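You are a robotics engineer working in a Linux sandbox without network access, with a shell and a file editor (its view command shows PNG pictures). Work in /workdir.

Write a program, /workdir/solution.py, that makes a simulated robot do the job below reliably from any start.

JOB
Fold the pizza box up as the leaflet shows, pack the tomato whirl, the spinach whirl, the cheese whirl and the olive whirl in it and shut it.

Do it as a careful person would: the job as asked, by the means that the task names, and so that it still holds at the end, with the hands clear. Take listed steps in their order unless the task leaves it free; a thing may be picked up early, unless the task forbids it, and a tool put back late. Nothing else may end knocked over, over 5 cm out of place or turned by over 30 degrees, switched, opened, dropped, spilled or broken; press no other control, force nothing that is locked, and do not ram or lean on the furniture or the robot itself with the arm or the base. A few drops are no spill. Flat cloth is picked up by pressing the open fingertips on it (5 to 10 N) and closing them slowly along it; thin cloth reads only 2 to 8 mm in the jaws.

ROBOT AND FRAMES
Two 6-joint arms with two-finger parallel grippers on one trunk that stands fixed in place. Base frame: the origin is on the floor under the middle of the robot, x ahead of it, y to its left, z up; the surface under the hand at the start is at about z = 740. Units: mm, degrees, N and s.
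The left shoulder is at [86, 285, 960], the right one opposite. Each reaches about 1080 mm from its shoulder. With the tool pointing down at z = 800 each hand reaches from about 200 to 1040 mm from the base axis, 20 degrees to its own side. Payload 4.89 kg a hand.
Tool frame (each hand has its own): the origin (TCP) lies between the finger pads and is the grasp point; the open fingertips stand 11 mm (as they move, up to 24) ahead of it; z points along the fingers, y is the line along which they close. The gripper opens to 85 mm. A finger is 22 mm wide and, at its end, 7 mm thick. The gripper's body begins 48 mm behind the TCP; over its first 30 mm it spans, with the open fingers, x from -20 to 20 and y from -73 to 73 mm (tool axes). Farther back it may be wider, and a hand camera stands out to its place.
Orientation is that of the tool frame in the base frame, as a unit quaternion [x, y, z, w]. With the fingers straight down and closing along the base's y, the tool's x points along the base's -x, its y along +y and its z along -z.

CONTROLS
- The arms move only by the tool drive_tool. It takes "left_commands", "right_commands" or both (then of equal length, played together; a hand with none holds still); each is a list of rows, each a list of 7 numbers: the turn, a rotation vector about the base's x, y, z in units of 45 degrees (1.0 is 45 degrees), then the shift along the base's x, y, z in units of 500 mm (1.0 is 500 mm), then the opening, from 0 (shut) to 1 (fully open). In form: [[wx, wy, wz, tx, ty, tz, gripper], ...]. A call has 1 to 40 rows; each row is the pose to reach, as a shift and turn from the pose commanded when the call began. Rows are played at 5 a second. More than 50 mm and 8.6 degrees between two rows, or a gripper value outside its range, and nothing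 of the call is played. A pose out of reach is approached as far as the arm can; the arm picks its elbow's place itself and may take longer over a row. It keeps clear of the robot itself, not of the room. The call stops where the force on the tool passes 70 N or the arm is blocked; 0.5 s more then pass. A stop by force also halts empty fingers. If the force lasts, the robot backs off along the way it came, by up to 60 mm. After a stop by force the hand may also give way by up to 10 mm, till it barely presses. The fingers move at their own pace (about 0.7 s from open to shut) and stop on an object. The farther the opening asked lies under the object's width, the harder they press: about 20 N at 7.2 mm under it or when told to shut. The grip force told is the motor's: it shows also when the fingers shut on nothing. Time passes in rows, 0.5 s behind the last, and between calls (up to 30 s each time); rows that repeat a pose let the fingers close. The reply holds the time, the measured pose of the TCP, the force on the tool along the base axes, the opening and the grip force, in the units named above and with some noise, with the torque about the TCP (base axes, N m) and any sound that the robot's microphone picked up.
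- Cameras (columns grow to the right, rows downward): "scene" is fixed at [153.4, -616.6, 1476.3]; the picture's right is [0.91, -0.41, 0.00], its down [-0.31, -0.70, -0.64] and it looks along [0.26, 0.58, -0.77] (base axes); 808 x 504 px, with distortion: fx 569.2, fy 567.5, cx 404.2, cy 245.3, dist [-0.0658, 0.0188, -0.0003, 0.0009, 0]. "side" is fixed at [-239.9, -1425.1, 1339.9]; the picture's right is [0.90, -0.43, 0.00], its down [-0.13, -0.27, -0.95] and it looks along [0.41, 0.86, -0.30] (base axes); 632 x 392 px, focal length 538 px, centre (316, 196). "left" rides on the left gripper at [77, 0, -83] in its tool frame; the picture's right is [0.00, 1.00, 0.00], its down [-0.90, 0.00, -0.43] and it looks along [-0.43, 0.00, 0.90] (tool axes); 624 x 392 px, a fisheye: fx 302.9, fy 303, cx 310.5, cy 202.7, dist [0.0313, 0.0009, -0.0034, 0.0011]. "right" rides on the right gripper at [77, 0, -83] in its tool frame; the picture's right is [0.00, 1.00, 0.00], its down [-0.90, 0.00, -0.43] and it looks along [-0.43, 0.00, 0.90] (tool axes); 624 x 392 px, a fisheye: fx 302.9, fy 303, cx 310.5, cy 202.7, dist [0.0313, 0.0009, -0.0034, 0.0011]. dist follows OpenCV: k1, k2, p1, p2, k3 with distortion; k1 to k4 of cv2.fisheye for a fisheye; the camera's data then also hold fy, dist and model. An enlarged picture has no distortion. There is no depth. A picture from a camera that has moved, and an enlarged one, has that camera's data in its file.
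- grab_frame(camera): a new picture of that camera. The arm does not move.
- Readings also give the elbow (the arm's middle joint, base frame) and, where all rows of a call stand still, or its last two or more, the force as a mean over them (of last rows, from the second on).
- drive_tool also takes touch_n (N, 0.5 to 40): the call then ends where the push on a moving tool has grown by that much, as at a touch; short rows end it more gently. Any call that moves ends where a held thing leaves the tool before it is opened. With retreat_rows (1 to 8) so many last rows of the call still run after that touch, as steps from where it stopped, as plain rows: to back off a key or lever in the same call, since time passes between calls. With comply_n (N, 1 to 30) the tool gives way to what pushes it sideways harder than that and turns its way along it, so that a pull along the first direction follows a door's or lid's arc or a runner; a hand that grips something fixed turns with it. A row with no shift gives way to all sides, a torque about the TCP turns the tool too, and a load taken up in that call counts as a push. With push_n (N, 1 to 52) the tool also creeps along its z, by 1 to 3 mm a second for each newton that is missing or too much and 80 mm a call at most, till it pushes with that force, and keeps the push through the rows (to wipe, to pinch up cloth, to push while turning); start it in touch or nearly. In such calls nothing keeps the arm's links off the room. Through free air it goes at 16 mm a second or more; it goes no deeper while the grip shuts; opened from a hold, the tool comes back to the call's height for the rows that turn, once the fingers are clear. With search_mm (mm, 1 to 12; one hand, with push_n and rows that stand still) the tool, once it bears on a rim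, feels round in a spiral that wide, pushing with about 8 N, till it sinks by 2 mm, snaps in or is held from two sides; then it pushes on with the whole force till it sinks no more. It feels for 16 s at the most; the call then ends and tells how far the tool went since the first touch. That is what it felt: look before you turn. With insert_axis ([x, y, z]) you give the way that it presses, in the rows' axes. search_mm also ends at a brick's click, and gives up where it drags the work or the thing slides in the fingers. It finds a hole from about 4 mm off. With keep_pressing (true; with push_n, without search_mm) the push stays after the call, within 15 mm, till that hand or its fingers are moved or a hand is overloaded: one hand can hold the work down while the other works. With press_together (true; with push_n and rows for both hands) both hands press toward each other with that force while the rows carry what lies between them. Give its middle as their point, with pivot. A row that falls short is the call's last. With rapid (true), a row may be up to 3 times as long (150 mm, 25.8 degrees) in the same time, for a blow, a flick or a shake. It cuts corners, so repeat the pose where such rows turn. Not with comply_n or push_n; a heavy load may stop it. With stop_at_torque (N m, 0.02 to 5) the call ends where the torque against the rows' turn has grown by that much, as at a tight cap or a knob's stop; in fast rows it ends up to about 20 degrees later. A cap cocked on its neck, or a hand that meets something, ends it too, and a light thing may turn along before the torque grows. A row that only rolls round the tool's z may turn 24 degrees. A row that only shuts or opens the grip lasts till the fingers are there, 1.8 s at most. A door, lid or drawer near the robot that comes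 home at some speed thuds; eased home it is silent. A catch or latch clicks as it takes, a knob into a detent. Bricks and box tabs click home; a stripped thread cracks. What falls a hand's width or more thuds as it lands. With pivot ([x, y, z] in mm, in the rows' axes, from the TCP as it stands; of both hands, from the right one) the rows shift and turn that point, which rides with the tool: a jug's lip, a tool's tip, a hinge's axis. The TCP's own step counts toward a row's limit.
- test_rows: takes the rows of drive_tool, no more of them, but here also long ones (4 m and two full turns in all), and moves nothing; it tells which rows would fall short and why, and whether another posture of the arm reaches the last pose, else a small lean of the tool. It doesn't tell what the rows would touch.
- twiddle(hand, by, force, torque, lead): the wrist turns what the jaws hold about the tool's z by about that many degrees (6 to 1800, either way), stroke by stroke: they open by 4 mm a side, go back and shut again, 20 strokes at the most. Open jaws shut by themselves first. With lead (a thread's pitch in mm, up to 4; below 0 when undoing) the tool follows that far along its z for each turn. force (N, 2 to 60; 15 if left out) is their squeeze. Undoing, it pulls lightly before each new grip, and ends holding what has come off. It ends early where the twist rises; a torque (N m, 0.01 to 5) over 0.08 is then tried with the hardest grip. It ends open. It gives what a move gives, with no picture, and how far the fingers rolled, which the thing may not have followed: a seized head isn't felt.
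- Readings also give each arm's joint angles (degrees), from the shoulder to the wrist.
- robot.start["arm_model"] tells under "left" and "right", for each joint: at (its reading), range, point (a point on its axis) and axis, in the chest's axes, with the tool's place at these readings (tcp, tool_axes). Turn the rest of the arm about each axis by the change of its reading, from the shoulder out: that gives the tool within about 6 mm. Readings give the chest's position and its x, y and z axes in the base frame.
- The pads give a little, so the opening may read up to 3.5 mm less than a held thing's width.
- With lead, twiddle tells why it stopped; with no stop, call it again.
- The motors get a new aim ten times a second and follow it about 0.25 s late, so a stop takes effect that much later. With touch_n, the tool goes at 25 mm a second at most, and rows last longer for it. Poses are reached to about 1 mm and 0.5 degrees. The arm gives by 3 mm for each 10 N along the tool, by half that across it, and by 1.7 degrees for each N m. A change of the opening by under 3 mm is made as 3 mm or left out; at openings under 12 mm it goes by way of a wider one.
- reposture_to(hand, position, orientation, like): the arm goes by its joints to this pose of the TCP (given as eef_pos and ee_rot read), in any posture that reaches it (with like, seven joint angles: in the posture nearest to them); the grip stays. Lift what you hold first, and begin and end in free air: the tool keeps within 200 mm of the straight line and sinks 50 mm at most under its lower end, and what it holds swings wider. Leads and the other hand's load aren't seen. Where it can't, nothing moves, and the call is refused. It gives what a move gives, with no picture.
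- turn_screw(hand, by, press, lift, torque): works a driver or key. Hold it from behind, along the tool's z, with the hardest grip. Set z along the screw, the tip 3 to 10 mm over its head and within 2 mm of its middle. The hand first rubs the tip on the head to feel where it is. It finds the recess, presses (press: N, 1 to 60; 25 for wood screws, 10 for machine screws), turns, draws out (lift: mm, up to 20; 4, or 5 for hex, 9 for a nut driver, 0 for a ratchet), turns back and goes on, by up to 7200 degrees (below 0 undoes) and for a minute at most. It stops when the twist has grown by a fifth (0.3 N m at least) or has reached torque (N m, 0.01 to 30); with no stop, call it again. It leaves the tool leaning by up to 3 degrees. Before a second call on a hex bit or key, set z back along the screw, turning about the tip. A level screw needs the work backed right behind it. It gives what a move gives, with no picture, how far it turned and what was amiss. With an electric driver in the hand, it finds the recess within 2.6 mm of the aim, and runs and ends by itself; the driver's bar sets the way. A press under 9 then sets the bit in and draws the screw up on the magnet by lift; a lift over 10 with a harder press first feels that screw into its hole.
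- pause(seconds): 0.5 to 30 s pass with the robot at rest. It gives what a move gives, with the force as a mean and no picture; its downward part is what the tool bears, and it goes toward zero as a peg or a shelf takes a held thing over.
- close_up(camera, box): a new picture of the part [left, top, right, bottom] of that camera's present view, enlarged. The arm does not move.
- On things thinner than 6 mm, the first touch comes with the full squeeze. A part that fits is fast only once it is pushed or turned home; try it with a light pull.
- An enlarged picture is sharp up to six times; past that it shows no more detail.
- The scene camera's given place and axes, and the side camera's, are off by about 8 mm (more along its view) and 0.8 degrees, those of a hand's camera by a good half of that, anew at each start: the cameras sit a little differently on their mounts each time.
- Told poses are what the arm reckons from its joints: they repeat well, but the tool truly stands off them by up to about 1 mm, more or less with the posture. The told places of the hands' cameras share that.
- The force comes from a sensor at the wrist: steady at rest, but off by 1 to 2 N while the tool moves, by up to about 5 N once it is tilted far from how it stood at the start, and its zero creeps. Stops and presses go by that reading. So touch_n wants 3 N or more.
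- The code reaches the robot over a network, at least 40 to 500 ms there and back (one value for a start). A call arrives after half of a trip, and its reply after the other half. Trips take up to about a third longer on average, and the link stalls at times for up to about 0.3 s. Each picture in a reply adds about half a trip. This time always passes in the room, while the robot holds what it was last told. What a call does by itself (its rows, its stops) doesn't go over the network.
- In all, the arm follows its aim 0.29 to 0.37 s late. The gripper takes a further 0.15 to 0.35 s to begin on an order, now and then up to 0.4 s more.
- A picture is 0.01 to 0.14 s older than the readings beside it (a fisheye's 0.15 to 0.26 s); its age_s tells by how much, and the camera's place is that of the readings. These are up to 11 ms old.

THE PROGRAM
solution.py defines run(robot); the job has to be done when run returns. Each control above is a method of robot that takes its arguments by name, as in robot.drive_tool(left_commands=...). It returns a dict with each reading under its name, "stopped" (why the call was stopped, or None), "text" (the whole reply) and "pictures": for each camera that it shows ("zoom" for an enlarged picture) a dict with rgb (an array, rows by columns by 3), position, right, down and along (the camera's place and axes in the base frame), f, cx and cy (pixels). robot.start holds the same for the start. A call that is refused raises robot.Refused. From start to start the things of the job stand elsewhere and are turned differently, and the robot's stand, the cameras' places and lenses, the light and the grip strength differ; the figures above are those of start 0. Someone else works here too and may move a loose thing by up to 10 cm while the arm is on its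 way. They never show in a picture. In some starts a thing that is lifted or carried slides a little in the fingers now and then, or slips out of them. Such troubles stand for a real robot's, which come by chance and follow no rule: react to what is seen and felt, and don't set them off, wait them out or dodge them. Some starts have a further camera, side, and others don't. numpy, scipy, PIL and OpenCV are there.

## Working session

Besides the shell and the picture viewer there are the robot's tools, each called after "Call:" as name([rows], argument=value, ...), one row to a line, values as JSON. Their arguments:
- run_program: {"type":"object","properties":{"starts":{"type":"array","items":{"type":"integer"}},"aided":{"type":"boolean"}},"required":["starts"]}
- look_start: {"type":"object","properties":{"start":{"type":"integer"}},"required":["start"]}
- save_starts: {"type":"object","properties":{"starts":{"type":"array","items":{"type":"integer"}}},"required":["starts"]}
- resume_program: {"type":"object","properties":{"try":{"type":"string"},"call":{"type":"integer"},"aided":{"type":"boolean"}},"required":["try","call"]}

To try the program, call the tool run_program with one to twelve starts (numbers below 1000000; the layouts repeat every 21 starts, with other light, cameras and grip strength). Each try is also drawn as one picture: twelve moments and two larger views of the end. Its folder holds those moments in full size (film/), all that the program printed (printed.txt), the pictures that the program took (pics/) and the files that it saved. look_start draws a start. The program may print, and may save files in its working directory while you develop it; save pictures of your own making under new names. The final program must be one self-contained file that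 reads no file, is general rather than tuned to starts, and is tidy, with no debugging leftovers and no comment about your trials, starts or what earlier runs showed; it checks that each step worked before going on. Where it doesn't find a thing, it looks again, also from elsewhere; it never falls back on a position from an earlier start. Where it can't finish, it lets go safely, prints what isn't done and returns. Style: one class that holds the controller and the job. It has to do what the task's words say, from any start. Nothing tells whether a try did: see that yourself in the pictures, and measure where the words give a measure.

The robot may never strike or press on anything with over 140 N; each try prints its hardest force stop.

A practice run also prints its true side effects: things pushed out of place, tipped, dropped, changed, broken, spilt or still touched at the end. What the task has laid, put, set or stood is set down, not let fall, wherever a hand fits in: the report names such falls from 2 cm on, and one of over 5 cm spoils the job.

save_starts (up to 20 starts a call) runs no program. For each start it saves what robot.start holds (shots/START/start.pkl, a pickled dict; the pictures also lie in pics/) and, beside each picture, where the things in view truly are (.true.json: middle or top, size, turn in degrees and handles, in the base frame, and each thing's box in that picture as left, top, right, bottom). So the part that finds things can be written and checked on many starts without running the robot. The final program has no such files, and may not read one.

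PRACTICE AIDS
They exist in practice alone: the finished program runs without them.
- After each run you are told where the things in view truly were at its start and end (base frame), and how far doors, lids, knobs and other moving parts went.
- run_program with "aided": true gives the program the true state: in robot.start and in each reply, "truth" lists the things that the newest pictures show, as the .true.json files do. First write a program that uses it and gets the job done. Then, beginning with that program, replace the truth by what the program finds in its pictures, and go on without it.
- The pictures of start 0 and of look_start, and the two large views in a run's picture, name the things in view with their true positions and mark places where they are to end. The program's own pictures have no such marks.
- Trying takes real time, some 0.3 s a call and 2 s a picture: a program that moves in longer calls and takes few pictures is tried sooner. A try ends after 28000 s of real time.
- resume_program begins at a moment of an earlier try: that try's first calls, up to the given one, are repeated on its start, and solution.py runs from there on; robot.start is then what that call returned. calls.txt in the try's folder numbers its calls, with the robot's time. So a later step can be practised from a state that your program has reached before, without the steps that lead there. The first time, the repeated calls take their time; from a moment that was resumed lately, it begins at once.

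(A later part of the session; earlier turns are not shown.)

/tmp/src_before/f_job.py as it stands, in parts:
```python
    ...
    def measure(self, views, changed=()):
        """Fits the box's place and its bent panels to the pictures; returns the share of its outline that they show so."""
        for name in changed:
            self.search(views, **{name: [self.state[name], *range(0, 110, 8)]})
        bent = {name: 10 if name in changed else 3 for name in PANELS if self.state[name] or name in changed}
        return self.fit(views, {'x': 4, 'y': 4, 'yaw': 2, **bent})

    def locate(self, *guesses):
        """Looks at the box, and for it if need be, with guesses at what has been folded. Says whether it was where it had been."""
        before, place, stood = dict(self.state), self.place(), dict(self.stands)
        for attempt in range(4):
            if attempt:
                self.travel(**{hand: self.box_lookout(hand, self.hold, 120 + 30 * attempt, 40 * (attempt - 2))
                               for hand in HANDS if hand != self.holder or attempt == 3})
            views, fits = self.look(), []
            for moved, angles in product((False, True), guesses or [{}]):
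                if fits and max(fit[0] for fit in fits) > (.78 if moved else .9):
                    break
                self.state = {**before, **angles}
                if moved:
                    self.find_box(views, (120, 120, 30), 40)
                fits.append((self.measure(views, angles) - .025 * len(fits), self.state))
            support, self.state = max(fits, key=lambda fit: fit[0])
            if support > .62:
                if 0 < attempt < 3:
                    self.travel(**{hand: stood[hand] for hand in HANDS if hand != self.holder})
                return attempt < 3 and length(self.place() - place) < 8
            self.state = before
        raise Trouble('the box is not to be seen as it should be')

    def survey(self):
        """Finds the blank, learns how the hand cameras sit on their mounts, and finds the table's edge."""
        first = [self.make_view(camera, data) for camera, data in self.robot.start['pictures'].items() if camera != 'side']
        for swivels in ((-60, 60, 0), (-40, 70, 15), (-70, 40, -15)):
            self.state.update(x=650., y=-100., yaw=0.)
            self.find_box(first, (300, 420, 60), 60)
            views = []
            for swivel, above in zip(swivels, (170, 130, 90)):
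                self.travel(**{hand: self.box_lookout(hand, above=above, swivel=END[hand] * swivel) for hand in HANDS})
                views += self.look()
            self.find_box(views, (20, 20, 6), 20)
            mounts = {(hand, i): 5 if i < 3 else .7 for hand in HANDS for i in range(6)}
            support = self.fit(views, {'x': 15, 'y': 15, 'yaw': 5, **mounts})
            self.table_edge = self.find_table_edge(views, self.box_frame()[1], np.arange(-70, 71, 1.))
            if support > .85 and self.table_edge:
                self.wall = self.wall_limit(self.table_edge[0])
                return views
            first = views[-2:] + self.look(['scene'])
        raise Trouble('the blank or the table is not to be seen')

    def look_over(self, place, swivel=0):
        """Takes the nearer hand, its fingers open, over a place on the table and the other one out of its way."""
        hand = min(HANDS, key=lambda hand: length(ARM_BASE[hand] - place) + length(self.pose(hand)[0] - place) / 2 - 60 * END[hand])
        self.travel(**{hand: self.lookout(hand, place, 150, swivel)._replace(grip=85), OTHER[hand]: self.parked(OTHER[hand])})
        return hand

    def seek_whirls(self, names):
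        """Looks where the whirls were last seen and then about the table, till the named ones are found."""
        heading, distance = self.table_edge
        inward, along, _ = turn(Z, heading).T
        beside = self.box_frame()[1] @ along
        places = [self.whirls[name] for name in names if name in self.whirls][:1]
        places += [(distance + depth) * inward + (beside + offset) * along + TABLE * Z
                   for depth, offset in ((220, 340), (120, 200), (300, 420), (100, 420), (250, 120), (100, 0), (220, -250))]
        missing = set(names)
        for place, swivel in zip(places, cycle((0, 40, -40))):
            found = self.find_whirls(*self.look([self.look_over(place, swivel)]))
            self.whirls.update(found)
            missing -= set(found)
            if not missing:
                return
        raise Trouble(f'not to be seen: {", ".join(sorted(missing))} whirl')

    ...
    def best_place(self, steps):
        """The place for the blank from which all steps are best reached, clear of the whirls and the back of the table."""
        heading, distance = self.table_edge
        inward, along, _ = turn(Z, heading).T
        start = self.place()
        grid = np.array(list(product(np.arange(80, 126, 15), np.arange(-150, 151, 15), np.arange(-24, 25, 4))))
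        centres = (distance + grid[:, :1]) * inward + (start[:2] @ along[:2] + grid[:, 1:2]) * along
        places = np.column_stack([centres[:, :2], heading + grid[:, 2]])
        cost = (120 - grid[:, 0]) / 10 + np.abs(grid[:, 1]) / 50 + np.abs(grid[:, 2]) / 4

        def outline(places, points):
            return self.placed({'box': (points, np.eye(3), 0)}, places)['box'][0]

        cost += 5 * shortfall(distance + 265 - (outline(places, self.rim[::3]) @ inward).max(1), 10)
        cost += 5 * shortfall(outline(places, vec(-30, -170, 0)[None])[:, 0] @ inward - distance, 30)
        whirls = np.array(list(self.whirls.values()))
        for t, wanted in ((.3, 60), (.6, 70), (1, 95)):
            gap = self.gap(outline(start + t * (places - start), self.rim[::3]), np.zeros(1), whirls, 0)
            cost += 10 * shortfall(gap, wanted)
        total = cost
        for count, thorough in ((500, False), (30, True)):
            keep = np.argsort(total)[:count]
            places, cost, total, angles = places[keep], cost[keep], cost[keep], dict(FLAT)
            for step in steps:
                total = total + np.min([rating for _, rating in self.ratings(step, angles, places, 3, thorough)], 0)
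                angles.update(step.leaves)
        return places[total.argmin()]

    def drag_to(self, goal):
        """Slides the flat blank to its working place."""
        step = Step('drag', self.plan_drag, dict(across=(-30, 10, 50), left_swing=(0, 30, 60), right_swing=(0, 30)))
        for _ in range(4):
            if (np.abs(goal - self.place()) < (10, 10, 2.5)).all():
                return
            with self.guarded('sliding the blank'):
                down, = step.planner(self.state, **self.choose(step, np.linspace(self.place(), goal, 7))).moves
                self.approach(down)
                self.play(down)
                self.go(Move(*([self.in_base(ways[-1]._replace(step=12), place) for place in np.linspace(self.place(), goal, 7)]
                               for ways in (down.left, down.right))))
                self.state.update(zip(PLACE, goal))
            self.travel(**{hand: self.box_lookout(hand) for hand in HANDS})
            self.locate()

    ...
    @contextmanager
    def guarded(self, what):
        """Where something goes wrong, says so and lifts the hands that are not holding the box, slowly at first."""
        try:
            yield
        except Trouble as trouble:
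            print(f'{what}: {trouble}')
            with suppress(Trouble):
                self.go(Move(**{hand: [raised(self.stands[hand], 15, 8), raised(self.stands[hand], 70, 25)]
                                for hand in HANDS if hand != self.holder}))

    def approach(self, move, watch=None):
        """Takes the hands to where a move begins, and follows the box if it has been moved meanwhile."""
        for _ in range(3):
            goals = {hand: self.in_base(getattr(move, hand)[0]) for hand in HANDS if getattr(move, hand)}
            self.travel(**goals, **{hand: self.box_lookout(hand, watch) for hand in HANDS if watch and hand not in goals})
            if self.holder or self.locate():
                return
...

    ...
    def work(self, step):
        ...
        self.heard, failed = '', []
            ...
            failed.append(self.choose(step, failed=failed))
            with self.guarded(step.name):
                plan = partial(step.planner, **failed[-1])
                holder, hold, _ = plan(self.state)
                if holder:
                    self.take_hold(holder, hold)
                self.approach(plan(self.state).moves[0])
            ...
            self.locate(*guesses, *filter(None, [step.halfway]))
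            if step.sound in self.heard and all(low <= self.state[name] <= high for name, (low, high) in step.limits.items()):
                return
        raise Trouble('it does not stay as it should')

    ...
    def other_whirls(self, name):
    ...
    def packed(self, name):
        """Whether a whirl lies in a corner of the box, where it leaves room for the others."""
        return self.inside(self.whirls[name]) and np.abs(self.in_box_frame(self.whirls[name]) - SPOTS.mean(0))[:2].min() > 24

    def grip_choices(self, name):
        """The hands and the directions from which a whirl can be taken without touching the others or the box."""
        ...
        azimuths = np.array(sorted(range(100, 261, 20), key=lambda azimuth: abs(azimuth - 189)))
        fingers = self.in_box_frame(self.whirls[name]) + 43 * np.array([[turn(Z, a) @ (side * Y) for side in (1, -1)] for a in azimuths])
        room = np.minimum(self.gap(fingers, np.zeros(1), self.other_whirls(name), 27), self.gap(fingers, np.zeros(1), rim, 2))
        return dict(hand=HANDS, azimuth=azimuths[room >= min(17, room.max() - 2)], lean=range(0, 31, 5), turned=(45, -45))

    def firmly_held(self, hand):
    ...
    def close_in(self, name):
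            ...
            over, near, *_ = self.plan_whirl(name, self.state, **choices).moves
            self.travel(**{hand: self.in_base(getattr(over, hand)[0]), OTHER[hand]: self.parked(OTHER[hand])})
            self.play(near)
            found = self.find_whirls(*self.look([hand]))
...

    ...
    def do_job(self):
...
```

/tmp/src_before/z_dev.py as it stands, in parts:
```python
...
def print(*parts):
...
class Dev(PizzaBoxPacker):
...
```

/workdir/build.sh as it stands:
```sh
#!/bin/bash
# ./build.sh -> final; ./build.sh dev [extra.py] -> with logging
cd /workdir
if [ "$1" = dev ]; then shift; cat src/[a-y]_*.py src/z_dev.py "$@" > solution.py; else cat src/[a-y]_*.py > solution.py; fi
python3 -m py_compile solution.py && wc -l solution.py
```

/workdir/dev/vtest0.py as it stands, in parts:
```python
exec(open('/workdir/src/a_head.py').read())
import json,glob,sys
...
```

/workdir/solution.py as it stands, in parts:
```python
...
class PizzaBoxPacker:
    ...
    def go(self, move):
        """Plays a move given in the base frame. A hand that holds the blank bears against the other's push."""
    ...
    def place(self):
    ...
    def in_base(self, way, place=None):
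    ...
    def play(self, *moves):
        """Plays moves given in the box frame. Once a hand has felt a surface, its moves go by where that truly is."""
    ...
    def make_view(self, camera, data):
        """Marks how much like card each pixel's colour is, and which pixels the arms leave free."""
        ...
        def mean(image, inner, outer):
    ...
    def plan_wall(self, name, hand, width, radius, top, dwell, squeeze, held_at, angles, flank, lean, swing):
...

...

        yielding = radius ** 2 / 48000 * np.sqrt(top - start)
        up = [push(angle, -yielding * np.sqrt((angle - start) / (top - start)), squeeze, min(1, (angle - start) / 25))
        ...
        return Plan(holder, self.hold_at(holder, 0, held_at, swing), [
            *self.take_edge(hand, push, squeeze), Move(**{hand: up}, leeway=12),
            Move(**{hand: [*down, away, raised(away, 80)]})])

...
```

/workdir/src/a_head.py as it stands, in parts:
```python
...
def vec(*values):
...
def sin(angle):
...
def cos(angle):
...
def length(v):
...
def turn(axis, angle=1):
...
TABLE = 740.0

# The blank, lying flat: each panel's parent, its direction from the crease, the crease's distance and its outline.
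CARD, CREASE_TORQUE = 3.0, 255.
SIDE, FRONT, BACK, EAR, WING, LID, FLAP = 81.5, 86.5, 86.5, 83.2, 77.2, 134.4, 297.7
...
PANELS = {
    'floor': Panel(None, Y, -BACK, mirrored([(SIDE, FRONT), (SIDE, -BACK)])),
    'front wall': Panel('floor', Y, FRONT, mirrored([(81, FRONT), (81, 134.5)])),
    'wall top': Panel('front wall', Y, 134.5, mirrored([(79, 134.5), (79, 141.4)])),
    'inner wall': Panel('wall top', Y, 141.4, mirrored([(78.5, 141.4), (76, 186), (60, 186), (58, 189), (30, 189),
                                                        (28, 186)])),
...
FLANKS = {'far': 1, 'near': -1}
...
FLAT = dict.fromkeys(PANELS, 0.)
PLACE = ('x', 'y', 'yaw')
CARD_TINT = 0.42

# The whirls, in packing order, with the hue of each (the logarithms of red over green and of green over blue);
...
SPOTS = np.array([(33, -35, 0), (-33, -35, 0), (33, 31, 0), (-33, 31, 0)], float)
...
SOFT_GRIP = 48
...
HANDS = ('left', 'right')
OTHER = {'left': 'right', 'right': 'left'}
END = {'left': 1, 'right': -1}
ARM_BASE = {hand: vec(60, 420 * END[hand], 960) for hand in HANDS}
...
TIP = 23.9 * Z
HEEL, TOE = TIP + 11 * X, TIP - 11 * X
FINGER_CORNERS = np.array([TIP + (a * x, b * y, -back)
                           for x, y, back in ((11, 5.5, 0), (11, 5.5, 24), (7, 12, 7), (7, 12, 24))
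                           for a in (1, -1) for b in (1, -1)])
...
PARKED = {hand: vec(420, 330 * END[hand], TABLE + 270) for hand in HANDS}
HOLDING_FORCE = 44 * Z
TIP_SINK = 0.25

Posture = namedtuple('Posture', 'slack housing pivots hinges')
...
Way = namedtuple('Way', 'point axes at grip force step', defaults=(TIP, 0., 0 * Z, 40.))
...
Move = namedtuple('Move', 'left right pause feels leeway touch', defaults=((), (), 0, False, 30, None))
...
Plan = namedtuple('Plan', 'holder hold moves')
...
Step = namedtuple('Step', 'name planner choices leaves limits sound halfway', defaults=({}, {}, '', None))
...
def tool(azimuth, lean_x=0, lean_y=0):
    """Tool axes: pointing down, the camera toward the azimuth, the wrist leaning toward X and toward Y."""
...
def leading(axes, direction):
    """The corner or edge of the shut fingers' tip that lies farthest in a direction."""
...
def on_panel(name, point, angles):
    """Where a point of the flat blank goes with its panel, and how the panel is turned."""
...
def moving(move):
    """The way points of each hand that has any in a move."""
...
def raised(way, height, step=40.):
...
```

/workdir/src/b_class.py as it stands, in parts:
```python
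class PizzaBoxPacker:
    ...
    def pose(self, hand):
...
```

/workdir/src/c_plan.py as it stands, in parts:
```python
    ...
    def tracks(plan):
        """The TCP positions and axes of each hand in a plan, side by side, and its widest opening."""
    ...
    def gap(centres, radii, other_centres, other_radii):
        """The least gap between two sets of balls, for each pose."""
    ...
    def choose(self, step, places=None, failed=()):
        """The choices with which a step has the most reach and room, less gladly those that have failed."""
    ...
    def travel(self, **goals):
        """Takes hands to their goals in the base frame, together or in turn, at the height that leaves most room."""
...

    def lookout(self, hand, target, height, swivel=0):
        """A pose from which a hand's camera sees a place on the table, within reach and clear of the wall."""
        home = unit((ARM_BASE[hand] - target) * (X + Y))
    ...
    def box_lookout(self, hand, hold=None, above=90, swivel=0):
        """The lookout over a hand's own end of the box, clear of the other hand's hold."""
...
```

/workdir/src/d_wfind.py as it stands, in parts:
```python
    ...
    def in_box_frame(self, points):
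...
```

```bash
cd /workdir && cat > src/e_steps.py <<'E'

    # ---------------------------------------------------------------- the plans for the folds

    @staticmethod
    def hold_at(hand, x, y, swing):
        """The pose in which a hand holds the blank down, leaning to its own end and swung toward the robot."""
        axes = turn(Z, END[hand] * swing) @ tool(90 * END[hand], 0, 20 * END[hand])
        return Way(vec(x, y, 2.2), axes, HEEL, force=HOLDING_FORCE, step=8)

    @staticmethod
    def take_edge(hand, push, squeeze):
        """Moves that feel how high the card lies and then, just clear of the table, feel for its edge."""
        beside = raised(push(out=8), .8, 8)
        meet = [raised(beside, 12), beside, raised(push(out=2), .6, 4), push(step=2), push(squeeze=squeeze, step=2.5)]
        leeway = 4.5 + squeeze / 3
        if beside.point[2] >= 2:
            return [Move(**{hand: [raised(beside, 100), *meet]}, feels=True, leeway=leeway)]
        on_card = raised(push(out=-62), CARD + TIP_SINK, 3)._replace(force=5 * Z)
        return [Move(**{hand: [raised(on_card, 100), raised(on_card, 8), on_card]}, feels=True),
                Move(**{hand: [raised(on_card, 10), *meet]}, feels=True, leeway=leeway)]

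    def plan_fold(self, name, edges, top, angles, hand, lean, swing):
        """Lifts a panel by friction on its edge, then bends it over far enough to stay up once it has sprung back.

        For each hand, edges tells the point that it pushes and where along the blank the other hand holds.
        """
        panel, holder, (edge, held_at) = PANELS[name], OTHER[hand], edges[hand]
        axes = tool(180, -lean) if panel.outward[1] else tool(90 * END[hand], 0, lean * END[hand])
        at = leading(axes, -panel.outward - Z)
        bending = CREASE_TORQUE / (edge @ panel.outward - panel.crease)
        start, rest = angles[name] - 4 if angles[name] > 9 else 0, .6 * top - 2

        def push(angle=start, out=0, squeeze=0, bend=0, step=40):
            point, turned = on_panel(name, edge + out * panel.outward - TIP_SINK * Z, {name: angle})
            return Way(point, axes, at, force=turned @ (squeeze * panel.outward - bend * bending * Z), step=step)

        lift = [push(angle, 0, 18 - angle / 25, min(1, (angle - start) / 22)) for angle in np.arange(start + 5, 81, 5)]
        over = [push(angle, -6.5, bend=.75) for angle in np.arange(top, 85, -7)[::-1]]
        back = [push(angle, -6.5) for angle in (*np.linspace(top, rest + 8, 5), rest + 4, rest, rest - 4)]
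        away = push(rest - 20, 5)
        return Plan(holder, self.hold_at(holder, 0, held_at, swing), [
            *self.take_edge(hand, push, 18),
            Move(**{hand: lift + over}, pause=6),
            Move(**{hand: [*back, away, raised(away, 80)]})])

    def plan_ear(self, flank, hand, top, angles, lean, swing):
        """Sweeps an ear round its upright crease into the box."""
        name, holder = f"{flank} {'front' if hand == 'left' else 'back'} ear", OTHER[hand]
        axes = tool(90 * END[hand], -lean)

        def push(angle):
            height = np.interp(angle, (60, 100), (18, 2))
            point, turned = on_panel(name, vec(FLANKS[flank] * (SIDE + height), END[hand] * (EAR + 38), 0),
                                     {**angles, name: angle})
            inward = turned @ Z
            return Way(point - inward * ((FINGER_CORNERS - TIP) @ axes.T @ inward).max(), axes)

        return Plan(holder, self.hold_at(holder, 0, 62 * END[holder], swing), [
            Move(**{hand: [raised(push(-25), 80), *map(push, [-25, -12, *np.linspace(0, top, 11)])]}, pause=5),
            Move(**{hand: [*map(push, np.linspace(top, 62, 6)), raised(push(62), 90)]})])

    def plan_wall(self, name, angles, flank, lean, swing, *, hand, width, radius, top, dwell, squeeze, held_at):
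        """Raises the front or the back wall by friction on a side edge of what hangs on it, and eases it back."""
        holder, end, outward = OTHER[hand], END[hand], FLANKS[flank] * X
        axes = tool(180, 0, end * lean)
        at = leading(axes, -outward - Z)
        start = angles[name] - 3 if angles[name] > 8 else 0
        edge = width * outward + (FRONT + radius) * end * Y - TIP_SINK * Z

        def push(angle=start, out=0, squeeze=0, bend=0, step=40):
            point, turned = on_panel(name, edge + out * outward, {name: angle})
            force = turned @ (squeeze * outward - bend * CREASE_TORQUE / radius * Z)
            return Way(point, axes, at, force=force, step=step)

        yielding = radius ** 2 / 48000
        up = [push(angle, -yielding * np.sqrt(angle - start), squeeze, min(1, (angle - start) / 25))
              for angle in np.arange(top, start, -4)[::-1]]
        depth = yielding * np.sqrt(max(0, top - start))
        up += [push(top, -depth - .35 * row, squeeze, 1) for row in range(dwell)]
        down = [push(top * (1 - .4 * t), -depth - .35 * dwell, squeeze, .87 * (1 - t)) for t in np.arange(1, 7) / 6]
        away = push(.6 * top, 10)
        return Plan(holder, self.hold_at(holder, 0, held_at, swing), [
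            *self.take_edge(hand, push, squeeze),
            Move(**{hand: up or [push(top)]}, leeway=12),
            Move(**{hand: [*down, away, raised(away, 80)]})])

    def plan_roll(self, angles, flank, swing):
        """Bends the inner wall over the ears, pinches it home with its tabs lifted clear, and presses them in."""
        side = FLANKS[flank]
        over, inside = tool(90, 11 * side), tool(-90, -13 * side, -22)
        sole = leading(over, -Y - Z) + 8 * X

        def bend(y, z, force=0 * Z, step=40):
            return Way(vec(43 * side, y, z), over, sole, force=force, step=step)

        def arc(angle):
            return 93 - 54.5 * sin(angle), 49 + 54.5 * cos(angle) + 1.5 * sin(angle)

        def back_up(y, z, force=0 * Z, tilt=35, step=40):
            return Way(vec(-43 * side, y, z), tool(90, 0, tilt), force=force, step=step)

        def inner(y, z, force=0 * Z, step=40):
            return Way(vec(-43 * side, y, z), inside, TOE, force=force, step=step)

        def tuck(push, lift, radius, *folds):
            folded = dict(zip(('front wall', 'wall top', 'inner wall'), folds))
            point, turned = on_panel('inner wall', (PANELS['inner wall'].crease + radius) * Y, folded)
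            return inner(*point[1:], turned @ (lift * Y - push * Z), 6)

        def pinch(*stages, leeway):
            pushes = [tuck(*stage) for stage in stages]
            backing = [back_up(88 + 48 * cos(wall), 50.5, (6 + lift / 2) * Z - push.force[1] * (Y + .7 * Z))
                       for (_, lift, _, wall, _, _), push in zip(stages, pushes)]
            return Move(left=backing, right=pushes, leeway=leeway)

        def stand_up(angle, rise=0):
            point, turned = on_panel('front wall', vec(-43 * side, FRONT + 38 + rise, 0), {'front wall': angle})
            return Way(point, tool(90, 0, 35), TOE, force=-4 * (angle > angles['front wall']) * turned @ Z, step=8)

        bent = min(85, angles['wall top'] + angles['inner wall'])
        hold = self.hold_at('right', 0, -62, swing)
        take_over, keep_down = [raised(hold, 68), inner(0, 105)], inner(55, 61, 4 * Z, 6)
        if bent < 25:
            y, z = arc(35)
            bending = [
                Move(left=[bend(182, 120), bend(182, 48), bend(y + 33, z - 2, step=15), bend(y + 4, z, 3 * (Y + Z), 8),
                           bend(y - 11, z, 3 * Y + 5 * Z, 6),
                           *(bend(*arc(angle), vec(0, -2, 4.5 / sin(angle)), 6) for angle in range(35, 86, 10))]),
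                Move(right=[*take_over, inner(55, 80), keep_down], leeway=15),
                Move(left=[bend(40, 72), bend(100, 78), back_up(106, 72), back_up(99, 57),
                           back_up(95, 52, 2 * Y + 3 * Z, step=4)])]
        else:
            beside = stand_up(30)._replace(point=vec(-43 * side, 160, 22), step=40)
            bending = [
                Move(left=[raised(beside, 100), beside, *map(stand_up, range(32, 89, 8)), stand_up(90, 18),
                           back_up(90, 50.5, 4 * Y + 16 * Z, 28, 3)]),
                Move(right=[*take_over, inner(arc(bent)[0] + 10, 105),
                            *(inner(*arc(angle) + vec(10, 10), step=8) for angle in (bent, 85)), keep_down], leeway=15)]
        return Plan('right', hold, [
            *bending,
            pinch((6, 0, 33, 84, 76, 38), (7, 0, 36, 85, 76, 52), (8, 0, 39, 88, 76, 66), leeway=18),
            pinch((11, 4, 38, 89, 74, 81), (15, 7, 33, 90, 68, 99), (22, 10, 28, 90, 66, 114), leeway=25),
            pinch((0, 0, 26, 90, 68, 100), (0, 0, 37, 90, 68, 101), (12, 0, 37, 90, 68, 108),
                  (20, 5, 34, 90, 66, 114), (24, 9, 30, 90, 66, 114), leeway=25),
            Move(left=[back_up(88, 50.5, vec(0, 22, force), tilt, 2) for tilt, force in ((22, 28), (12, 36))],
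                 right=[tuck(24, lift, 30, 90, top, 180 - top) for lift, top in ((5, 72), (0, 82))]),
            Move(left=[back_up(88, 50.5, 32 * Z, 12)],
                 right=[tuck(0, 0, 30, 90, 90, 90), inner(50, 24, step=10), inner(20, 40)]),
            Move(left=[back_up(88, 51, 36 * Z, 0)]),
            Move(left=[back_up(88, 70, tilt=0), back_up(120, 150, tilt=0)], right=[inner(20, 60), inner(-60, 150)])])

    def plan_lid_back(self, angles, flank, lean, swing):
        """Stands the back wall and the lid up with a finger that slants in under a wing."""
        outward = FLANKS[flank] * X
        axes = tool(180, 30 * FLANKS[flank], -lean)
        start = max(min(10.5, angles['back wall']), angles['back wall'] - 12)
        under = min(20, (175 * sin(start) - 13) / cos(30))

        def lift(angle, out=0, step=40):
            point, _ = on_panel('back wall', (WING_EDGE + out) * outward - (BACK + 175) * Y, {'back wall': angle})
            return Way(point, axes, leading(axes, Y - outward) - under * Z, step=step)

        beside = lift(start, 22, 8)
        return Plan('left', self.hold_at('left', 0, -62, swing), [
            Move(right=[raised(beside, 80), raised(beside, 10), beside, lift(start, 0, 6),
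                        *map(lift, np.linspace(start, 97, 20))], pause=1.5, leeway=12),
            Move(right=[*map(lift, np.linspace(97, 36, 12)), lift(36, 22), raised(lift(36, 22), 80)])])

    def plan_lid_down(self, angles, lean, swing):
        """Lays the lid back on the table, where its wings and its flap can be creased."""
        axes = tool(-90, -lean)

        def press(angle, force=0, step=20):
            point, _ = on_panel('lid', vec(0, -LID - 100, CARD), {'back wall': angle})
            return Way(point, axes, leading(axes, -Y - Z), force=force * Z, step=step)

        start = angles['back wall'] + angles['lid'] + 8
        return Plan('left', self.hold_at('left', 0, -62, swing), [
            Move(right=[raised(press(start), 70), *map(press, np.linspace(start, 6, 8)), press(0, 20, 6)], pause=6),
            Move(right=[press(5), press(10), press(15), press(25), raised(press(25), 80)])])

    def plan_lid_up(self, angles, flank, swing):
        """Takes the lid by a wing, stands the back wall up and sets the lid's crease a little."""
        side, name = FLANKS[flank], flank + ' wing'

        def pinch(back, lid, wing=75, grip=0, out=0):
            folded, tilt = {'back wall': back, 'lid': lid, name: wing}, back + lid
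            point, _ = on_panel(name, vec(side * (WING + 22 + out), -LID - 70, CARD / 2), folded)
            along_wing = turn(X, -tilt) @ turn(Y, side * (90 - wing)) @ turn(X, tilt)
            axes = along_wing @ tool(-90, 0, np.interp(tilt, (0, 90), (-15, 35)))
            return Way(point, axes, 14 * Z, grip, step=40 if out else 15)

        start, rest = (angles['back wall'], angles['lid']), (42, 12, 60)
        hold = self.hold_at('left', -25 * side, 50, 0)._replace(axes=turn(Z, swing) @ tool(90, -10 * side, 25))
        return Plan('left', hold, [
            Move(right=[*(pinch(*start, angles[name] + 12, 38, out) for out in (80, 30, 11)), pinch(*start, 68, 38)]),
            Move(right=[pinch(*start, 68, grip) for grip in (20, 0, 0, 0, 0)]),
            Move(right=[pinch(back, 0) for back in np.linspace(start[0], 90, 9)], pause=5),
            Move(right=[pinch(88, 10), pinch(75, 22), pinch(60, 28), pinch(*rest[:2]), pinch(*rest)]),
            Move(right=[*(pinch(*rest, grip) for grip in (20, 45, 45, 45)), pinch(*rest, 45, 45), pinch(*rest, 45, 80)])])

    def plan_tuck(self, angles, far, lean):
        """Both hands squeeze the wings in, equally far from their creases, and carry them in between the sides."""
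        def squeeze(back, lid, x, force=0, step=15):
            ways = {}
            for hand in HANDS:
                sign = 1 if hand == far else -1
                depth = CARD / 2 + 14 + 5.5 * abs(sin(back + lid - lean * END[hand]))
                point, _ = on_panel('lid', vec(sign * x, -LID - 125, depth), {'back wall': back, 'lid': lid})
                ways[hand] = Way(point, tool(180, 15 * sign, lean * END[hand]), TIP + 11 * sign * X,
                                 force=sign * force * X, step=step)
            return ways

        def both(*poses, touch=None):
            return Move(**{hand: [pose[hand] for pose in poses] for hand in HANDS}, touch=touch)

        def above(pose):
            return {hand: raised(way, 70) for hand, way in pose.items()}

        start = vec(angles['back wall'], angles['lid'])
        return Plan(None, None, [
            both(above(squeeze(*start, 118)), squeeze(*start, 118, step=30)),
            both(squeeze(*start, 102, step=8), squeeze(*start, 75, 6, 4)),
            both(*(squeeze(*folds, 75, 6, 8) for folds in np.linspace(start, (88, 42), 9)[1:]), touch=18),
            both(*(squeeze(88, lid, 75, 6, 6) for lid in (50, 57, 64, 70)), touch=18),
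            both(squeeze(88, 70, 95, step=5), above(squeeze(88, 70, 110)))])

    def plan_shut(self, angles, lean):
        """One hand is a shoehorn for the flap on the front wall while the other presses the lid down."""
        def horn(y, z, force=0, step=40):
            return Way(vec(0, y, z), tool(90, -lean, 20), TOE, force=force * Z, step=step)

        def press(lid, force=0):
            point, _ = on_panel('lid', vec(0, -LID - 100, 0), {'back wall': 90, 'lid': lid})
            return Way(point + 11 * abs(sin(72 - lid)) * Z, tool(-90, 0, -18), force=force * Z, step=8)

        start = min(angles['lid'], 70) - 10
        return Plan(None, None, [
            Move(left=[horn(130, 170), horn(110, 75), horn(75, 62), horn(75, 55.7, 10, 3)],
                 right=[raised(press(start), 60), raised(press(start), 60), raised(press(start), 10)]),
            Move(right=[press(lid, 3) for lid in (*np.linspace(start, 75, 5), 79, 82)], touch=20),
            Move(left=[horn(75, 57, step=3), horn(95, 60, step=8), horn(130, 130)]),
            Move(right=[press(86, 5), press(90, 5), press(91, 12)], pause=6, touch=30),
            Move(right=[raised(press(90), 10, 8), raised(press(90), 100)])])

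    def plan_drag(self, angles, across, left_swing, right_swing):
        """Both hands press on the blank, far apart, so that it slides with them."""
        presses = {'left': self.hold_at('left', -30, 110, left_swing),
                   'right': self.hold_at('right', across, -250, right_swing)}
        return Plan(None, None, [Move(**{
            hand: [raised(way, 45), raised(way, 12), raised(way, .6, 4)._replace(force=15 * Z)]
            for hand, way in presses.items()})])

    def plan_whirl(self, name, angles, hand, azimuth, lean, turned):
        """Takes a whirl between the fingers, softly, and brings it over a free corner of the box."""
        source = self.in_box_frame(self.whirls[name]) + (23 + 11 * sin(lean)) * Z
        gaps = length(SPOTS[:, None] - self.other_whirls(name)).min(1)
        spot = SPOTS[np.argmax(np.minimum(gaps, 55))]

        def pick(back, grip, step=40):
            axes = turn(Z, azimuth) @ tool(0, lean)
            return Way(source - back * axes[:, 2], axes, 10 * Z, grip, step=step)

        held = pick(0, SOFT_GRIP)
        diagonal = turn(Z, 180 - END[hand] * turned) @ tool(0, max(0, lean - 20))
        return Plan(None, None, [
            Move(**{hand: [pick(90, 72)]}),
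            Move(**{hand: [pick(45, 72)]}),
            Move(**{hand: [pick(0, 72, 5)]}, touch=5),
            Move(**{hand: [held] * 6}),
            Move(**{hand: [raised(held, 12, 6), raised(held, 56, 30)]}),
            Move(**{hand: [held._replace(point=spot + 78 * Z, axes=diagonal, step=30)]})])

    # ---------------------------------------------------------------- the leaflet's steps

    def folding_steps(self):
        """The steps up to the open box: sides, ears, front wall, inner wall, back wall, wings and flap."""
        stances = dict(lean=(0, 15, 30), swing=(0, 30, 60))
        flanks, swings, steps = ('near', 'far'), stances['swing'], []
        for flank, sign in FLANKS.items():
            name, edges = f'{flank} side', {hand: (sign * SIDE_EDGE * X, -62 * END[hand]) for hand in HANDS}
            steps.append(Step(name, partial(self.plan_fold, name, edges, 151), dict(hand=HANDS[::sign], **stances),
                              {name: 86, f'{flank} front ear': -13, f'{flank} back ear': -13}, {name: (76, 100)}))
        for (end, hand, top, rest), flank in product((('back', 'right', 152, 91), ('front', 'left', 138, 82)), FLANKS):
            name = f'{flank} {end} ear'
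            steps.append(Step(name, partial(self.plan_ear, flank, hand, top), dict(lean=(0, 10, 20), swing=swings),
                              {name: rest}, {name: (60, 120)}))
        front = dict(hand='left', width=77, radius=85, top=92, dwell=0, squeeze=11, held_at=36)
        back = dict(hand='right', width=WING_EDGE, radius=175, top=50, dwell=10, squeeze=9, held_at=-62)
        steps += [
            Step('front wall', partial(self.plan_wall, 'front wall', **front), dict(flank=flanks, **stances),
                 {'front wall': 50}, {'front wall': (35, 95)}),
            Step('inner wall', self.plan_roll, dict(flank=flanks[::-1], swing=swings),
                 {'front wall': 90, 'wall top': 90, 'inner wall': 90, 'far side': 89, 'near side': 89},
                 {'front wall': (82, 98)}, 'click', {'front wall': 45, 'wall top': 55, 'inner wall': 30}),
            Step('back wall raised', partial(self.plan_wall, 'back wall', **back), dict(flank=flanks, **stances),
                 {'back wall': 15}, {'back wall': (8.5, 95)}),
            Step('back wall up', self.plan_lid_back, dict(flank=flanks, lean=(0, 15), swing=swings),
                 {'back wall': 32}, {'back wall': (22, 95)}),
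            Step('lid laid back', self.plan_lid_down, stances,
                 {'back wall': 6, 'far wing': 0, 'near wing': 0}, {'back wall': (-5, 18)})]
        for flank, sign in FLANKS.items():
            name, x = f'{flank} wing', sign * WING_EDGE
            edges = {'right': (vec(x, -238, 0), -170), 'left': (vec(x, -205, 0), -272)}
            steps.append(Step(name, partial(self.plan_fold, name, edges, 100), dict(hand=HANDS[::-1], **stances),
                              {name: 56}, {name: (38, 75)}))
        return steps + [
            Step('flap', partial(self.plan_fold, 'flap', {'right': (-FLAP_EDGE * Y, -170)}, 153),
                 dict(hand=['right'], **stances), {'flap': 88}, {'flap': (78, 105)}),
            Step('lid', self.plan_lid_up, dict(flank=flanks, swing=swings),
                 {'back wall': 40, 'lid': 10}, {'back wall': (28, 90)})]

    def closing_steps(self):
        """The steps that shut the box, with the wings and the flap inside."""
        return [
            Step('wings in', self.plan_tuck, dict(far=HANDS[::-1], lean=(24, 35, 46)),
                 {'back wall': 90, 'lid': 57, 'far wing': 87, 'near wing': 87},
                 {'back wall': (80, 100), 'lid': (45, 80)}),
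            Step('lid shut', self.plan_shut, dict(lean=(0, 10, 20)), {'lid': 91}, {'lid': (84, 130)})]
E
python3 - <<'E'
def sub(path, *pairs):
    s = open(path).read()
    for old, new in pairs:
        assert s.count(old) == 1, (path, s.count(old), old)
        s = s.replace(old, new)
    open(path, 'w').write(s)
s=open('/workdir/src/a_head.py').read()
print(s[s.index('# The blank, lying'):s.index('FLAT =')])
E
grep -n '' src/f_job.py | awk 'length>124' | cut -c1-60
```

```text
# The blank, lying flat: each panel's parent, its direction from the crease, the crease's distance and its outline.
CARD, CREASE_TORQUE = 3.0, 255.
SIDE, FRONT, BACK, EAR, WING, LID, FLAP = 81.5, 86.5, 86.5, 83.2, 77.2, 134.4, 297.7
Panel = namedtuple('Panel', 'parent outward crease outline')
PANELS = {
    'floor': Panel(None, Y, -BACK, mirrored([(SIDE, FRONT), (SIDE, -BACK)])),
    'front wall': Panel('floor', Y, FRONT, mirrored([(81, FRONT), (81, 134.5)])),
    'wall top': Panel('front wall', Y, 134.5, mirrored([(79, 134.5), (79, 141.4)])),
    'inner wall': Panel('wall top', Y, 141.4, mirrored([(78.5, 141.4), (76, 186), (60, 186), (58, 189), (30, 189),
                                                        (28, 186)])),
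    'back wall': Panel('floor', -Y, BACK, mirrored([(81, -BACK), (81, -LID)])),
    'lid': Panel('back wall', -Y, LID, mirrored([(WING, -LID), (WING, -FLAP)])),
    'flap': Panel('lid', -Y, FLAP, mirrored([(71.5, -FLAP), (60, -337)])),
}
FLANKS = {'far': 1, 'near': -1}
PANELS.update({
    f'{flank} {name}': Panel(parent, outward, crease, [(sign * x, y) for x, y in outline])
    for flank, sign in FLANKS.items() for name, parent, outward, crease, outline in (
        ('side', 'floor', sign * X, SIDE, [(SIDE, EAR), (129.7, EAR), (129.7, -EAR), (SIDE, -EAR)]),
        ('front ear', f'{flank} side', Y, EAR, [(85, EAR), (85, 141.6), (118, 141.6), (127.6, 121), (127.6, EAR)]),
        ('back ear', f'{flank} side', -Y, EAR, [(85, -EAR), (85, -138.3), (118, -138.3), (127.6, -118), (127.6, -EAR)]),
        ('wing', 'lid', sign * X, WING, [(WING, -141), (92.5, -148), (109.5, -170), (116.7, -185), (116.7, -275),
                                         (WING, -290.5)]))})

5:        """Fits the box's place and its bent panels to the
12:        """Looks at the box, and for it if need be, with 
36:        first = [self.make_view(camera, data) for camera,
56:        hand = min(HANDS, key=lambda hand: length(ARM_BAS
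57:        self.travel(**{hand: self.lookout(hand, place, 15
67:                   for depth, offset in ((220, 340), (120
80:        """The place for the blank from which all steps a
117:                self.go(Move(*([self.in_base(ways[-1]._r
149:            self.travel(**goals, **{hand: self.box_looko
183:            if step.sound in self.heard and all(low <= s
198:        return self.inside(self.whirls[name]) and np.abs
204:        fingers = self.in_box_frame(self.whirls[name]) +
205:        room = np.minimum(self.gap(fingers, np.zeros(1),
206:        return dict(hand=HANDS, azimuth=azimuths[room >=
```

```bash
cd /workdir && python3 - <<'E'
def sub(path, *pairs):
    s = open(path).read()
    for old, new in pairs:
        assert s.count(old) == 1, (path, s.count(old), old)
        s = s.replace(old, new)
    open(path, 'w').write(s)

sub('src/a_head.py',
("""# The blank, lying flat: each panel's parent, its direction from the crease, the crease's distance and its outline.
CARD, CREASE_TORQUE = 3.0, 255.
SIDE, FRONT, BACK, EAR, WING, LID, FLAP = 81.5, 86.5, 86.5, 83.2, 77.2, 134.4, 297.7
""", """# The card: its thickness, the torque at which a crease yields, and the logarithm of its red over its blue.
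CARD, CREASE_TORQUE, CARD_TINT = 3.0, 255., 0.42

# The blank, lying flat: how far its creases and edges are from the middle of the floor, and each panel's parent,
# its direction from its crease, that crease's distance and its outline.
SIDE, FRONT, BACK, EAR, WING, LID, FLAP = 81.5, 86.5, 86.5, 83.2, 77.2, 134.4, 297.7
SIDE_EDGE, WING_EDGE, FLAP_EDGE = 129.8, 116.7, 337
"""),
("PLACE = ('x', 'y', 'yaw')\nCARD_TINT = 0.42\n", "PLACE = ('x', 'y', 'yaw')\n"),
("(60, -337)]", "(60, -FLAP_EDGE)]"),
("(129.7, EAR), (129.7, -EAR)", "(SIDE_EDGE, EAR), (SIDE_EDGE, -EAR)"),
("""        ('back ear', f'{flank} side', -Y, EAR, [(85, -EAR), (85, -138.3), (118, -138.3), (127.6, -118), (127.6, -EAR)]),
        ('wing', 'lid', sign * X, WING, [(WING, -141), (92.5, -148), (109.5, -170), (116.7, -185), (116.7, -275),
                                         (WING, -290.5)]))})
""", """        ('back ear', f'{flank} side', -Y, EAR, [(85, -EAR), (85, -138.3), (118, -138.3), (127.6, -118),
                                                (127.6, -EAR)]),
        ('wing', 'lid', sign * X, WING, [(WING, -141), (92.5, -148), (109.5, -170), (WING_EDGE, -185),
                                         (WING_EDGE, -275), (WING, -290.5)]))})
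"""),
("""HOLDING_FORCE = 44 * Z
TIP_SINK = 0.25
""", """WORKSPACE_MIDDLE = vec(650, -100, 0)

# The force that a hand feels while it holds the blank down, and how far under the card a fingertip aims at an edge.
HOLDING_FORCE = 44 * Z
TIP_SINK = 0.25
"""))

sub('src/e_steps.py',
("start = angles[name] - 3 if angles[name] > 8 else 0", "start = min(angles[name] - 3, top - 8) if angles[name] > 8 else 0"),
("np.sqrt(max(0, top - start))", "np.sqrt(top - start)"),
("Move(**{hand: up or [push(top)]}, leeway=12)", "Move(**{hand: up}, leeway=12)"),
("""            Move(right=[*(pinch(*rest, grip) for grip in (20, 45, 45, 45)), pinch(*rest, 45, 45), pinch(*rest, 45, 80)])])
""", """            Move(right=[*(pinch(*rest, grip) for grip in (20, 45, 45, 45)),
                        pinch(*rest, 45, 45), pinch(*rest, 45, 80)])])
"""))

sub('src/f_job.py',
('"""Fits the box\'s place and its bent panels to the pictures; returns the share of its outline that they show so."""',
 '"""Fits the box\'s place and its bent panels to the pictures; returns the share of its outline that fits."""'),
('''        """Looks at the box, and for it if need be, with guesses at what has been folded. Says whether it was where it had been."""
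''', '''        """Looks at the box, from elsewhere if need be, with guesses at its folds. Says whether it lies as it did."""
'''),
("""        first = [self.make_view(camera, data) for camera, data in self.robot.start['pictures'].items() if camera != 'side']
""", """        first = [self.make_view(camera, self.robot.start['pictures'][camera]) for camera in ('scene', *HANDS)]
"""),
("            self.state.update(x=650., y=-100., yaw=0.)\n", "            self.state.update(zip(PLACE, WORKSPACE_MIDDLE))\n"),
("""        hand = min(HANDS, key=lambda hand: length(ARM_BASE[hand] - place) + length(self.pose(hand)[0] - place) / 2 - 60 * END[hand])
        self.travel(**{hand: self.lookout(hand, place, 150, swivel)._replace(grip=85), OTHER[hand]: self.parked(OTHER[hand])})
        return hand
""", """        def distance(hand):
            return length(ARM_BASE[hand] - place) + length(self.pose(hand)[0] - place) / 2 - 60 * END[hand]

        hand = min(HANDS, key=distance)
        self.travel_alone(hand, self.lookout(hand, place, 150, swivel)._replace(grip=85))
        return hand
"""),
("""        places += [(distance + depth) * inward + (beside + offset) * along + TABLE * Z
                   for depth, offset in ((220, 340), (120, 200), (300, 420), (100, 420), (250, 120), (100, 0), (220, -250))]
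""", """        sweep = (220, 340), (120, 200), (300, 420), (100, 420), (250, 120), (100, 0), (220, -250)
        places += [(distance + depth) * inward + (beside + offset) * along + TABLE * Z for depth, offset in sweep]
"""),
('"""The place for the blank from which all steps are best reached, clear of the whirls and the back of the table."""',
 '"""The place for the blank at which all steps are best reached, clear of the whirls and the table\'s back."""'),
("""                down, = step.planner(self.state, **self.choose(step, np.linspace(self.place(), goal, 7))).moves
                self.approach(down)
                self.play(down)
                self.go(Move(*([self.in_base(ways[-1]._replace(step=12), place) for place in np.linspace(self.place(), goal, 7)]
                               for ways in (down.left, down.right))))
""", """                down, = step.planner(self.state, **self.choose(step, np.linspace(self.place(), goal, 7))).moves
                self.approach(down)
                self.play(down)
                path = np.linspace(self.place(), goal, 7)
                self.go(Move(**{hand: [self.in_base(ways[-1]._replace(step=12), place) for place in path]
                                for hand, ways in moving(down).items()}))
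"""),
('''    def guarded(self, what):
        """Where something goes wrong, says so and lifts the hands that are not holding the box, slowly at first."""
        try:
            yield
        except Trouble as trouble:
            print(f'{what}: {trouble}')
            with suppress(Trouble):
                self.go(Move(**{hand: [raised(self.stands[hand], 15, 8), raised(self.stands[hand], 70, 25)]
                                for hand in HANDS if hand != self.holder}))
''', '''    def guarded(self, what, **openings):
        """Where something goes wrong, says so, opens the fingers as told and gently lifts all but a holding hand."""
        try:
            yield
        except Trouble as trouble:
            print(f'{what}: {trouble}')
            ways = {hand: way._replace(grip=max(way.grip, openings.get(hand, 0)))
                    for hand, way in self.stands.items() if hand != self.holder}
            with suppress(Trouble):
                self.go(Move(**{hand: [raised(way, 1), raised(way, 15, 5), raised(way, 70, 25)]
                                for hand, way in ways.items()}))
'''),
("""            goals = {hand: self.in_base(getattr(move, hand)[0]) for hand in HANDS if getattr(move, hand)}
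            self.travel(**goals, **{hand: self.box_lookout(hand, watch) for hand in HANDS if watch and hand not in goals})
""", """            goals = {hand: self.in_base(ways[0]) for hand, ways in moving(move).items()}
            lookouts = {hand: self.box_lookout(hand, watch) for hand in HANDS if watch and hand not in goals}
            self.travel(**goals, **lookouts)
"""),
("""            with self.guarded(step.name):
                plan = partial(step.planner, **failed[-1])
                holder, hold, _ = plan(self.state)
""", """            plan = partial(step.planner, **failed[-1])
            holder, hold, _ = first = plan(self.state)
            with self.guarded(step.name, **{hand: widest for hand, (_, _, widest) in self.tracks(first).items()}):
"""),
("""            if step.sound in self.heard and all(low <= self.state[name] <= high for name, (low, high) in step.limits.items()):
                return
""", """            standing = all(low <= self.state[name] <= high for name, (low, high) in step.limits.items())
            if standing and step.sound in self.heard:
                return
"""),
("""    @staticmethod
    def parked(hand):
        return Way(PARKED[hand], tool(180))

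""", ""),
("""        return self.inside(self.whirls[name]) and np.abs(self.in_box_frame(self.whirls[name]) - SPOTS.mean(0))[:2].min() > 24
""", """        off_middle = np.abs(self.in_box_frame(self.whirls[name]) - SPOTS.mean(0))[:2]
        return self.inside(self.whirls[name]) and off_middle.min() > 24
"""),
("""        fingers = self.in_box_frame(self.whirls[name]) + 43 * np.array([[turn(Z, a) @ (side * Y) for side in (1, -1)] for a in azimuths])
        room = np.minimum(self.gap(fingers, np.zeros(1), self.other_whirls(name), 27), self.gap(fingers, np.zeros(1), rim, 2))
        return dict(hand=HANDS, azimuth=azimuths[room >= min(17, room.max() - 2)], lean=range(0, 31, 5), turned=(45, -45))
""", """        jaws = np.array([[turn(Z, azimuth) @ (side * 43 * Y) for side in (1, -1)] for azimuth in azimuths])
        fingers = self.in_box_frame(self.whirls[name]) + jaws, np.zeros(1)
        room = np.minimum(self.gap(*fingers, self.other_whirls(name), 27), self.gap(*fingers, rim, 2))
        roomy = azimuths[room >= min(17, room.max() - 2)]
        return dict(hand=HANDS, azimuth=roomy, lean=range(0, 31, 5), turned=(45, -45))
"""),
("            self.travel(**{hand: self.in_base(getattr(over, hand)[0]), OTHER[hand]: self.parked(OTHER[hand])})\n",
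 "            self.travel_alone(hand, self.in_base(getattr(over, hand)[0]))\n"),
("""    def look_over(self, place, swivel=0):
""", """    def look_over(self, place, swivel=0):
"""))

sub('src/c_plan.py',
("""    def lookout(self, hand, target, height, swivel=0):
""", """    @staticmethod
    def parked(hand):
        return Way(PARKED[hand], tool(180))

    def travel_alone(self, hand, goal):
        \"\"\"Takes one hand to its goal and the other one out of its way.\"\"\"
        self.travel(**{hand: goal, OTHER[hand]: self.parked(OTHER[hand])})

    def lookout(self, hand, target, height, swivel=0):
"""))
E
./build.sh; awk 'length>120{print FILENAME":"FNR": "length}' src/[a-y]_*.py; python3 -m pyflakes solution.py 2>&1 | head; ls shots | wc -l; for d in shots/*; do ls $d/pics | grep -c scene.png; done | sort | uniq -c; ls shots/5/pics
cat > dev/t28.py <<'E'
import glob,pickle,numpy as np
from itertools import product
def load(d):
    g={}; exec(compile(''.join(open(f).read() for f in sorted(glob.glob(d+'/[a-y]_*.py'))),d,'exec'),g); return g
A,B=load('/tmp/src_before'),load('/workdir/src')
class Fake:
    def __init__(s,start): s.start=start
n=pickle.load(open('/workdir/runs/063_start2/notes.pkl','rb'))[225]
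J=[]
for g in (A,B):
    j=g['PizzaBoxPacker'](Fake(n['reading'])); j.state.update(n['state']); j.whirls=n['whirls']; J.append(j)
def flat(plan):
    out=[]
    for w in [plan.hold]*bool(plan.hold): out+=[np.hstack([np.ravel(x) for x in w])]
    for m in plan.moves:
        for w in (*m.left,*m.right): out+=[np.hstack([np.ravel(x) for x in w])]
        out+=[np.array([m.pause,m.feels,m.leeway,m.touch or 0]+[0]*16,float)]
    return np.array(out)
angles=dict(A['FLAT'])
for sa,sb in zip(*(j.folding_steps()+j.closing_steps() for j in J)):
    assert sa.name==sb.name and sa.leaves==sb.leaves and sa.limits==sb.limits and sa.sound==sb.sound and sa.halfway==sb.halfway,sa.name
    assert {k:list(v) for k,v in sa.choices.items()}=={k:list(v) for k,v in sb.choices.items()} and list(sa.choices)==list(sb.choices),sa.name
    worst=0
    for ang in (angles,{**angles,**(sa.halfway or {k:v*.6 for k,v in sa.leaves.items()})}):
        for p in product(*sa.choices.values()):
            ch=dict(zip(sa.choices,p)); a,b=flat(sa.planner(ang,**ch)),flat(sb.planner(ang,**ch))
            assert a.shape==b.shape,(sa.name,a.shape,b.shape); worst=max(worst,np.abs(a-b).max())
    print(sa.name,'%.3g'%worst); angles.update(sa.leaves)
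print(np.abs(flat(J[0].plan_drag({},10,30,0))-flat(J[1].plan_drag({},10,30,0))).max(), np.abs(flat(J[0].plan_whirl('olive',{},'left',160,25,45))-flat(J[1].plan_whirl('olive',{},'left',160,25,45))).max())
print(J[0].grip_choices('olive'),J[1].grip_choices('olive'))
E
python3 dev/t28.py
```

```text
1355 solution.py
python3.13: No module named pyflakes
45
     45 1
000_left.json
000_left.png
000_left.true.json
000_right.json
000_right.png
000_right.true.json
000_scene.json
000_scene.png
000_scene.true.json
000_side.json
000_side.png
000_side.true.json
far side 0
near side 0
far back ear 0
near back ear 0
far front ear 0
near front ear 0
front wall 0
inner wall 0
back wall raised 0
back wall up 0
lid laid back 0
far wing 0
near wing 0
flap 0
lid 0
wings in 0
lid shut 0
0.0 0.0
{'hand': ('left', 'right'), 'azimuth': array([180, 200, 160, 220, 140, 240, 120, 260, 100]), 'lean': range(0, 31, 5), 'turned': (45, -45)} {'hand': ('left', 'right'), 'azimuth': array([180, 200, 160, 220, 140, 240, 120, 260, 100]), 'lean': range(0, 31, 5), 'turned': (45, -45)}
```

```bash
cd /workdir && cat > dev/p1.py <<'E'


class Perturbed(Dev):
    count = 0

    def approach(self, move, watch=None):
        if not self.holder:
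            self.count += 1
            if self.count % 3 == self.phase:
                a = self.rng.uniform(0, 360)
                self.state['x'] += 90 * cos(a); self.state['y'] += 90 * sin(a); self.state['yaw'] += self.rng.uniform(-8, 8)
                print(' PERTURB #%d %.0f' % (self.calls, a))
        super().approach(move, watch)

    def take_hold(self, hand, hold):
        if self.holder and not (hand == self.holder and np.allclose(hold.point, self.hold.point)) and self.rng.uniform() < .4:
            self.travel(**{h: self.box_lookout(h) for h in HANDS})
        super().take_hold(hand, hold)


def run(robot):
    seed = int(robot.start['pictures']['scene']['position'][0] * 10)
    if seed % 3:
        return Dev(robot).do_job()
    job = Perturbed(robot); job.rng = np.random.default_rng(abs(seed)); job.phase = seed // 3 % 3
    print('PERTURBED')
    job.do_job()
E
./build.sh dev dev/p1.py; rm -rf snap/src_065; cp -r src snap/src_065
```

```text
1488 solution.py
```

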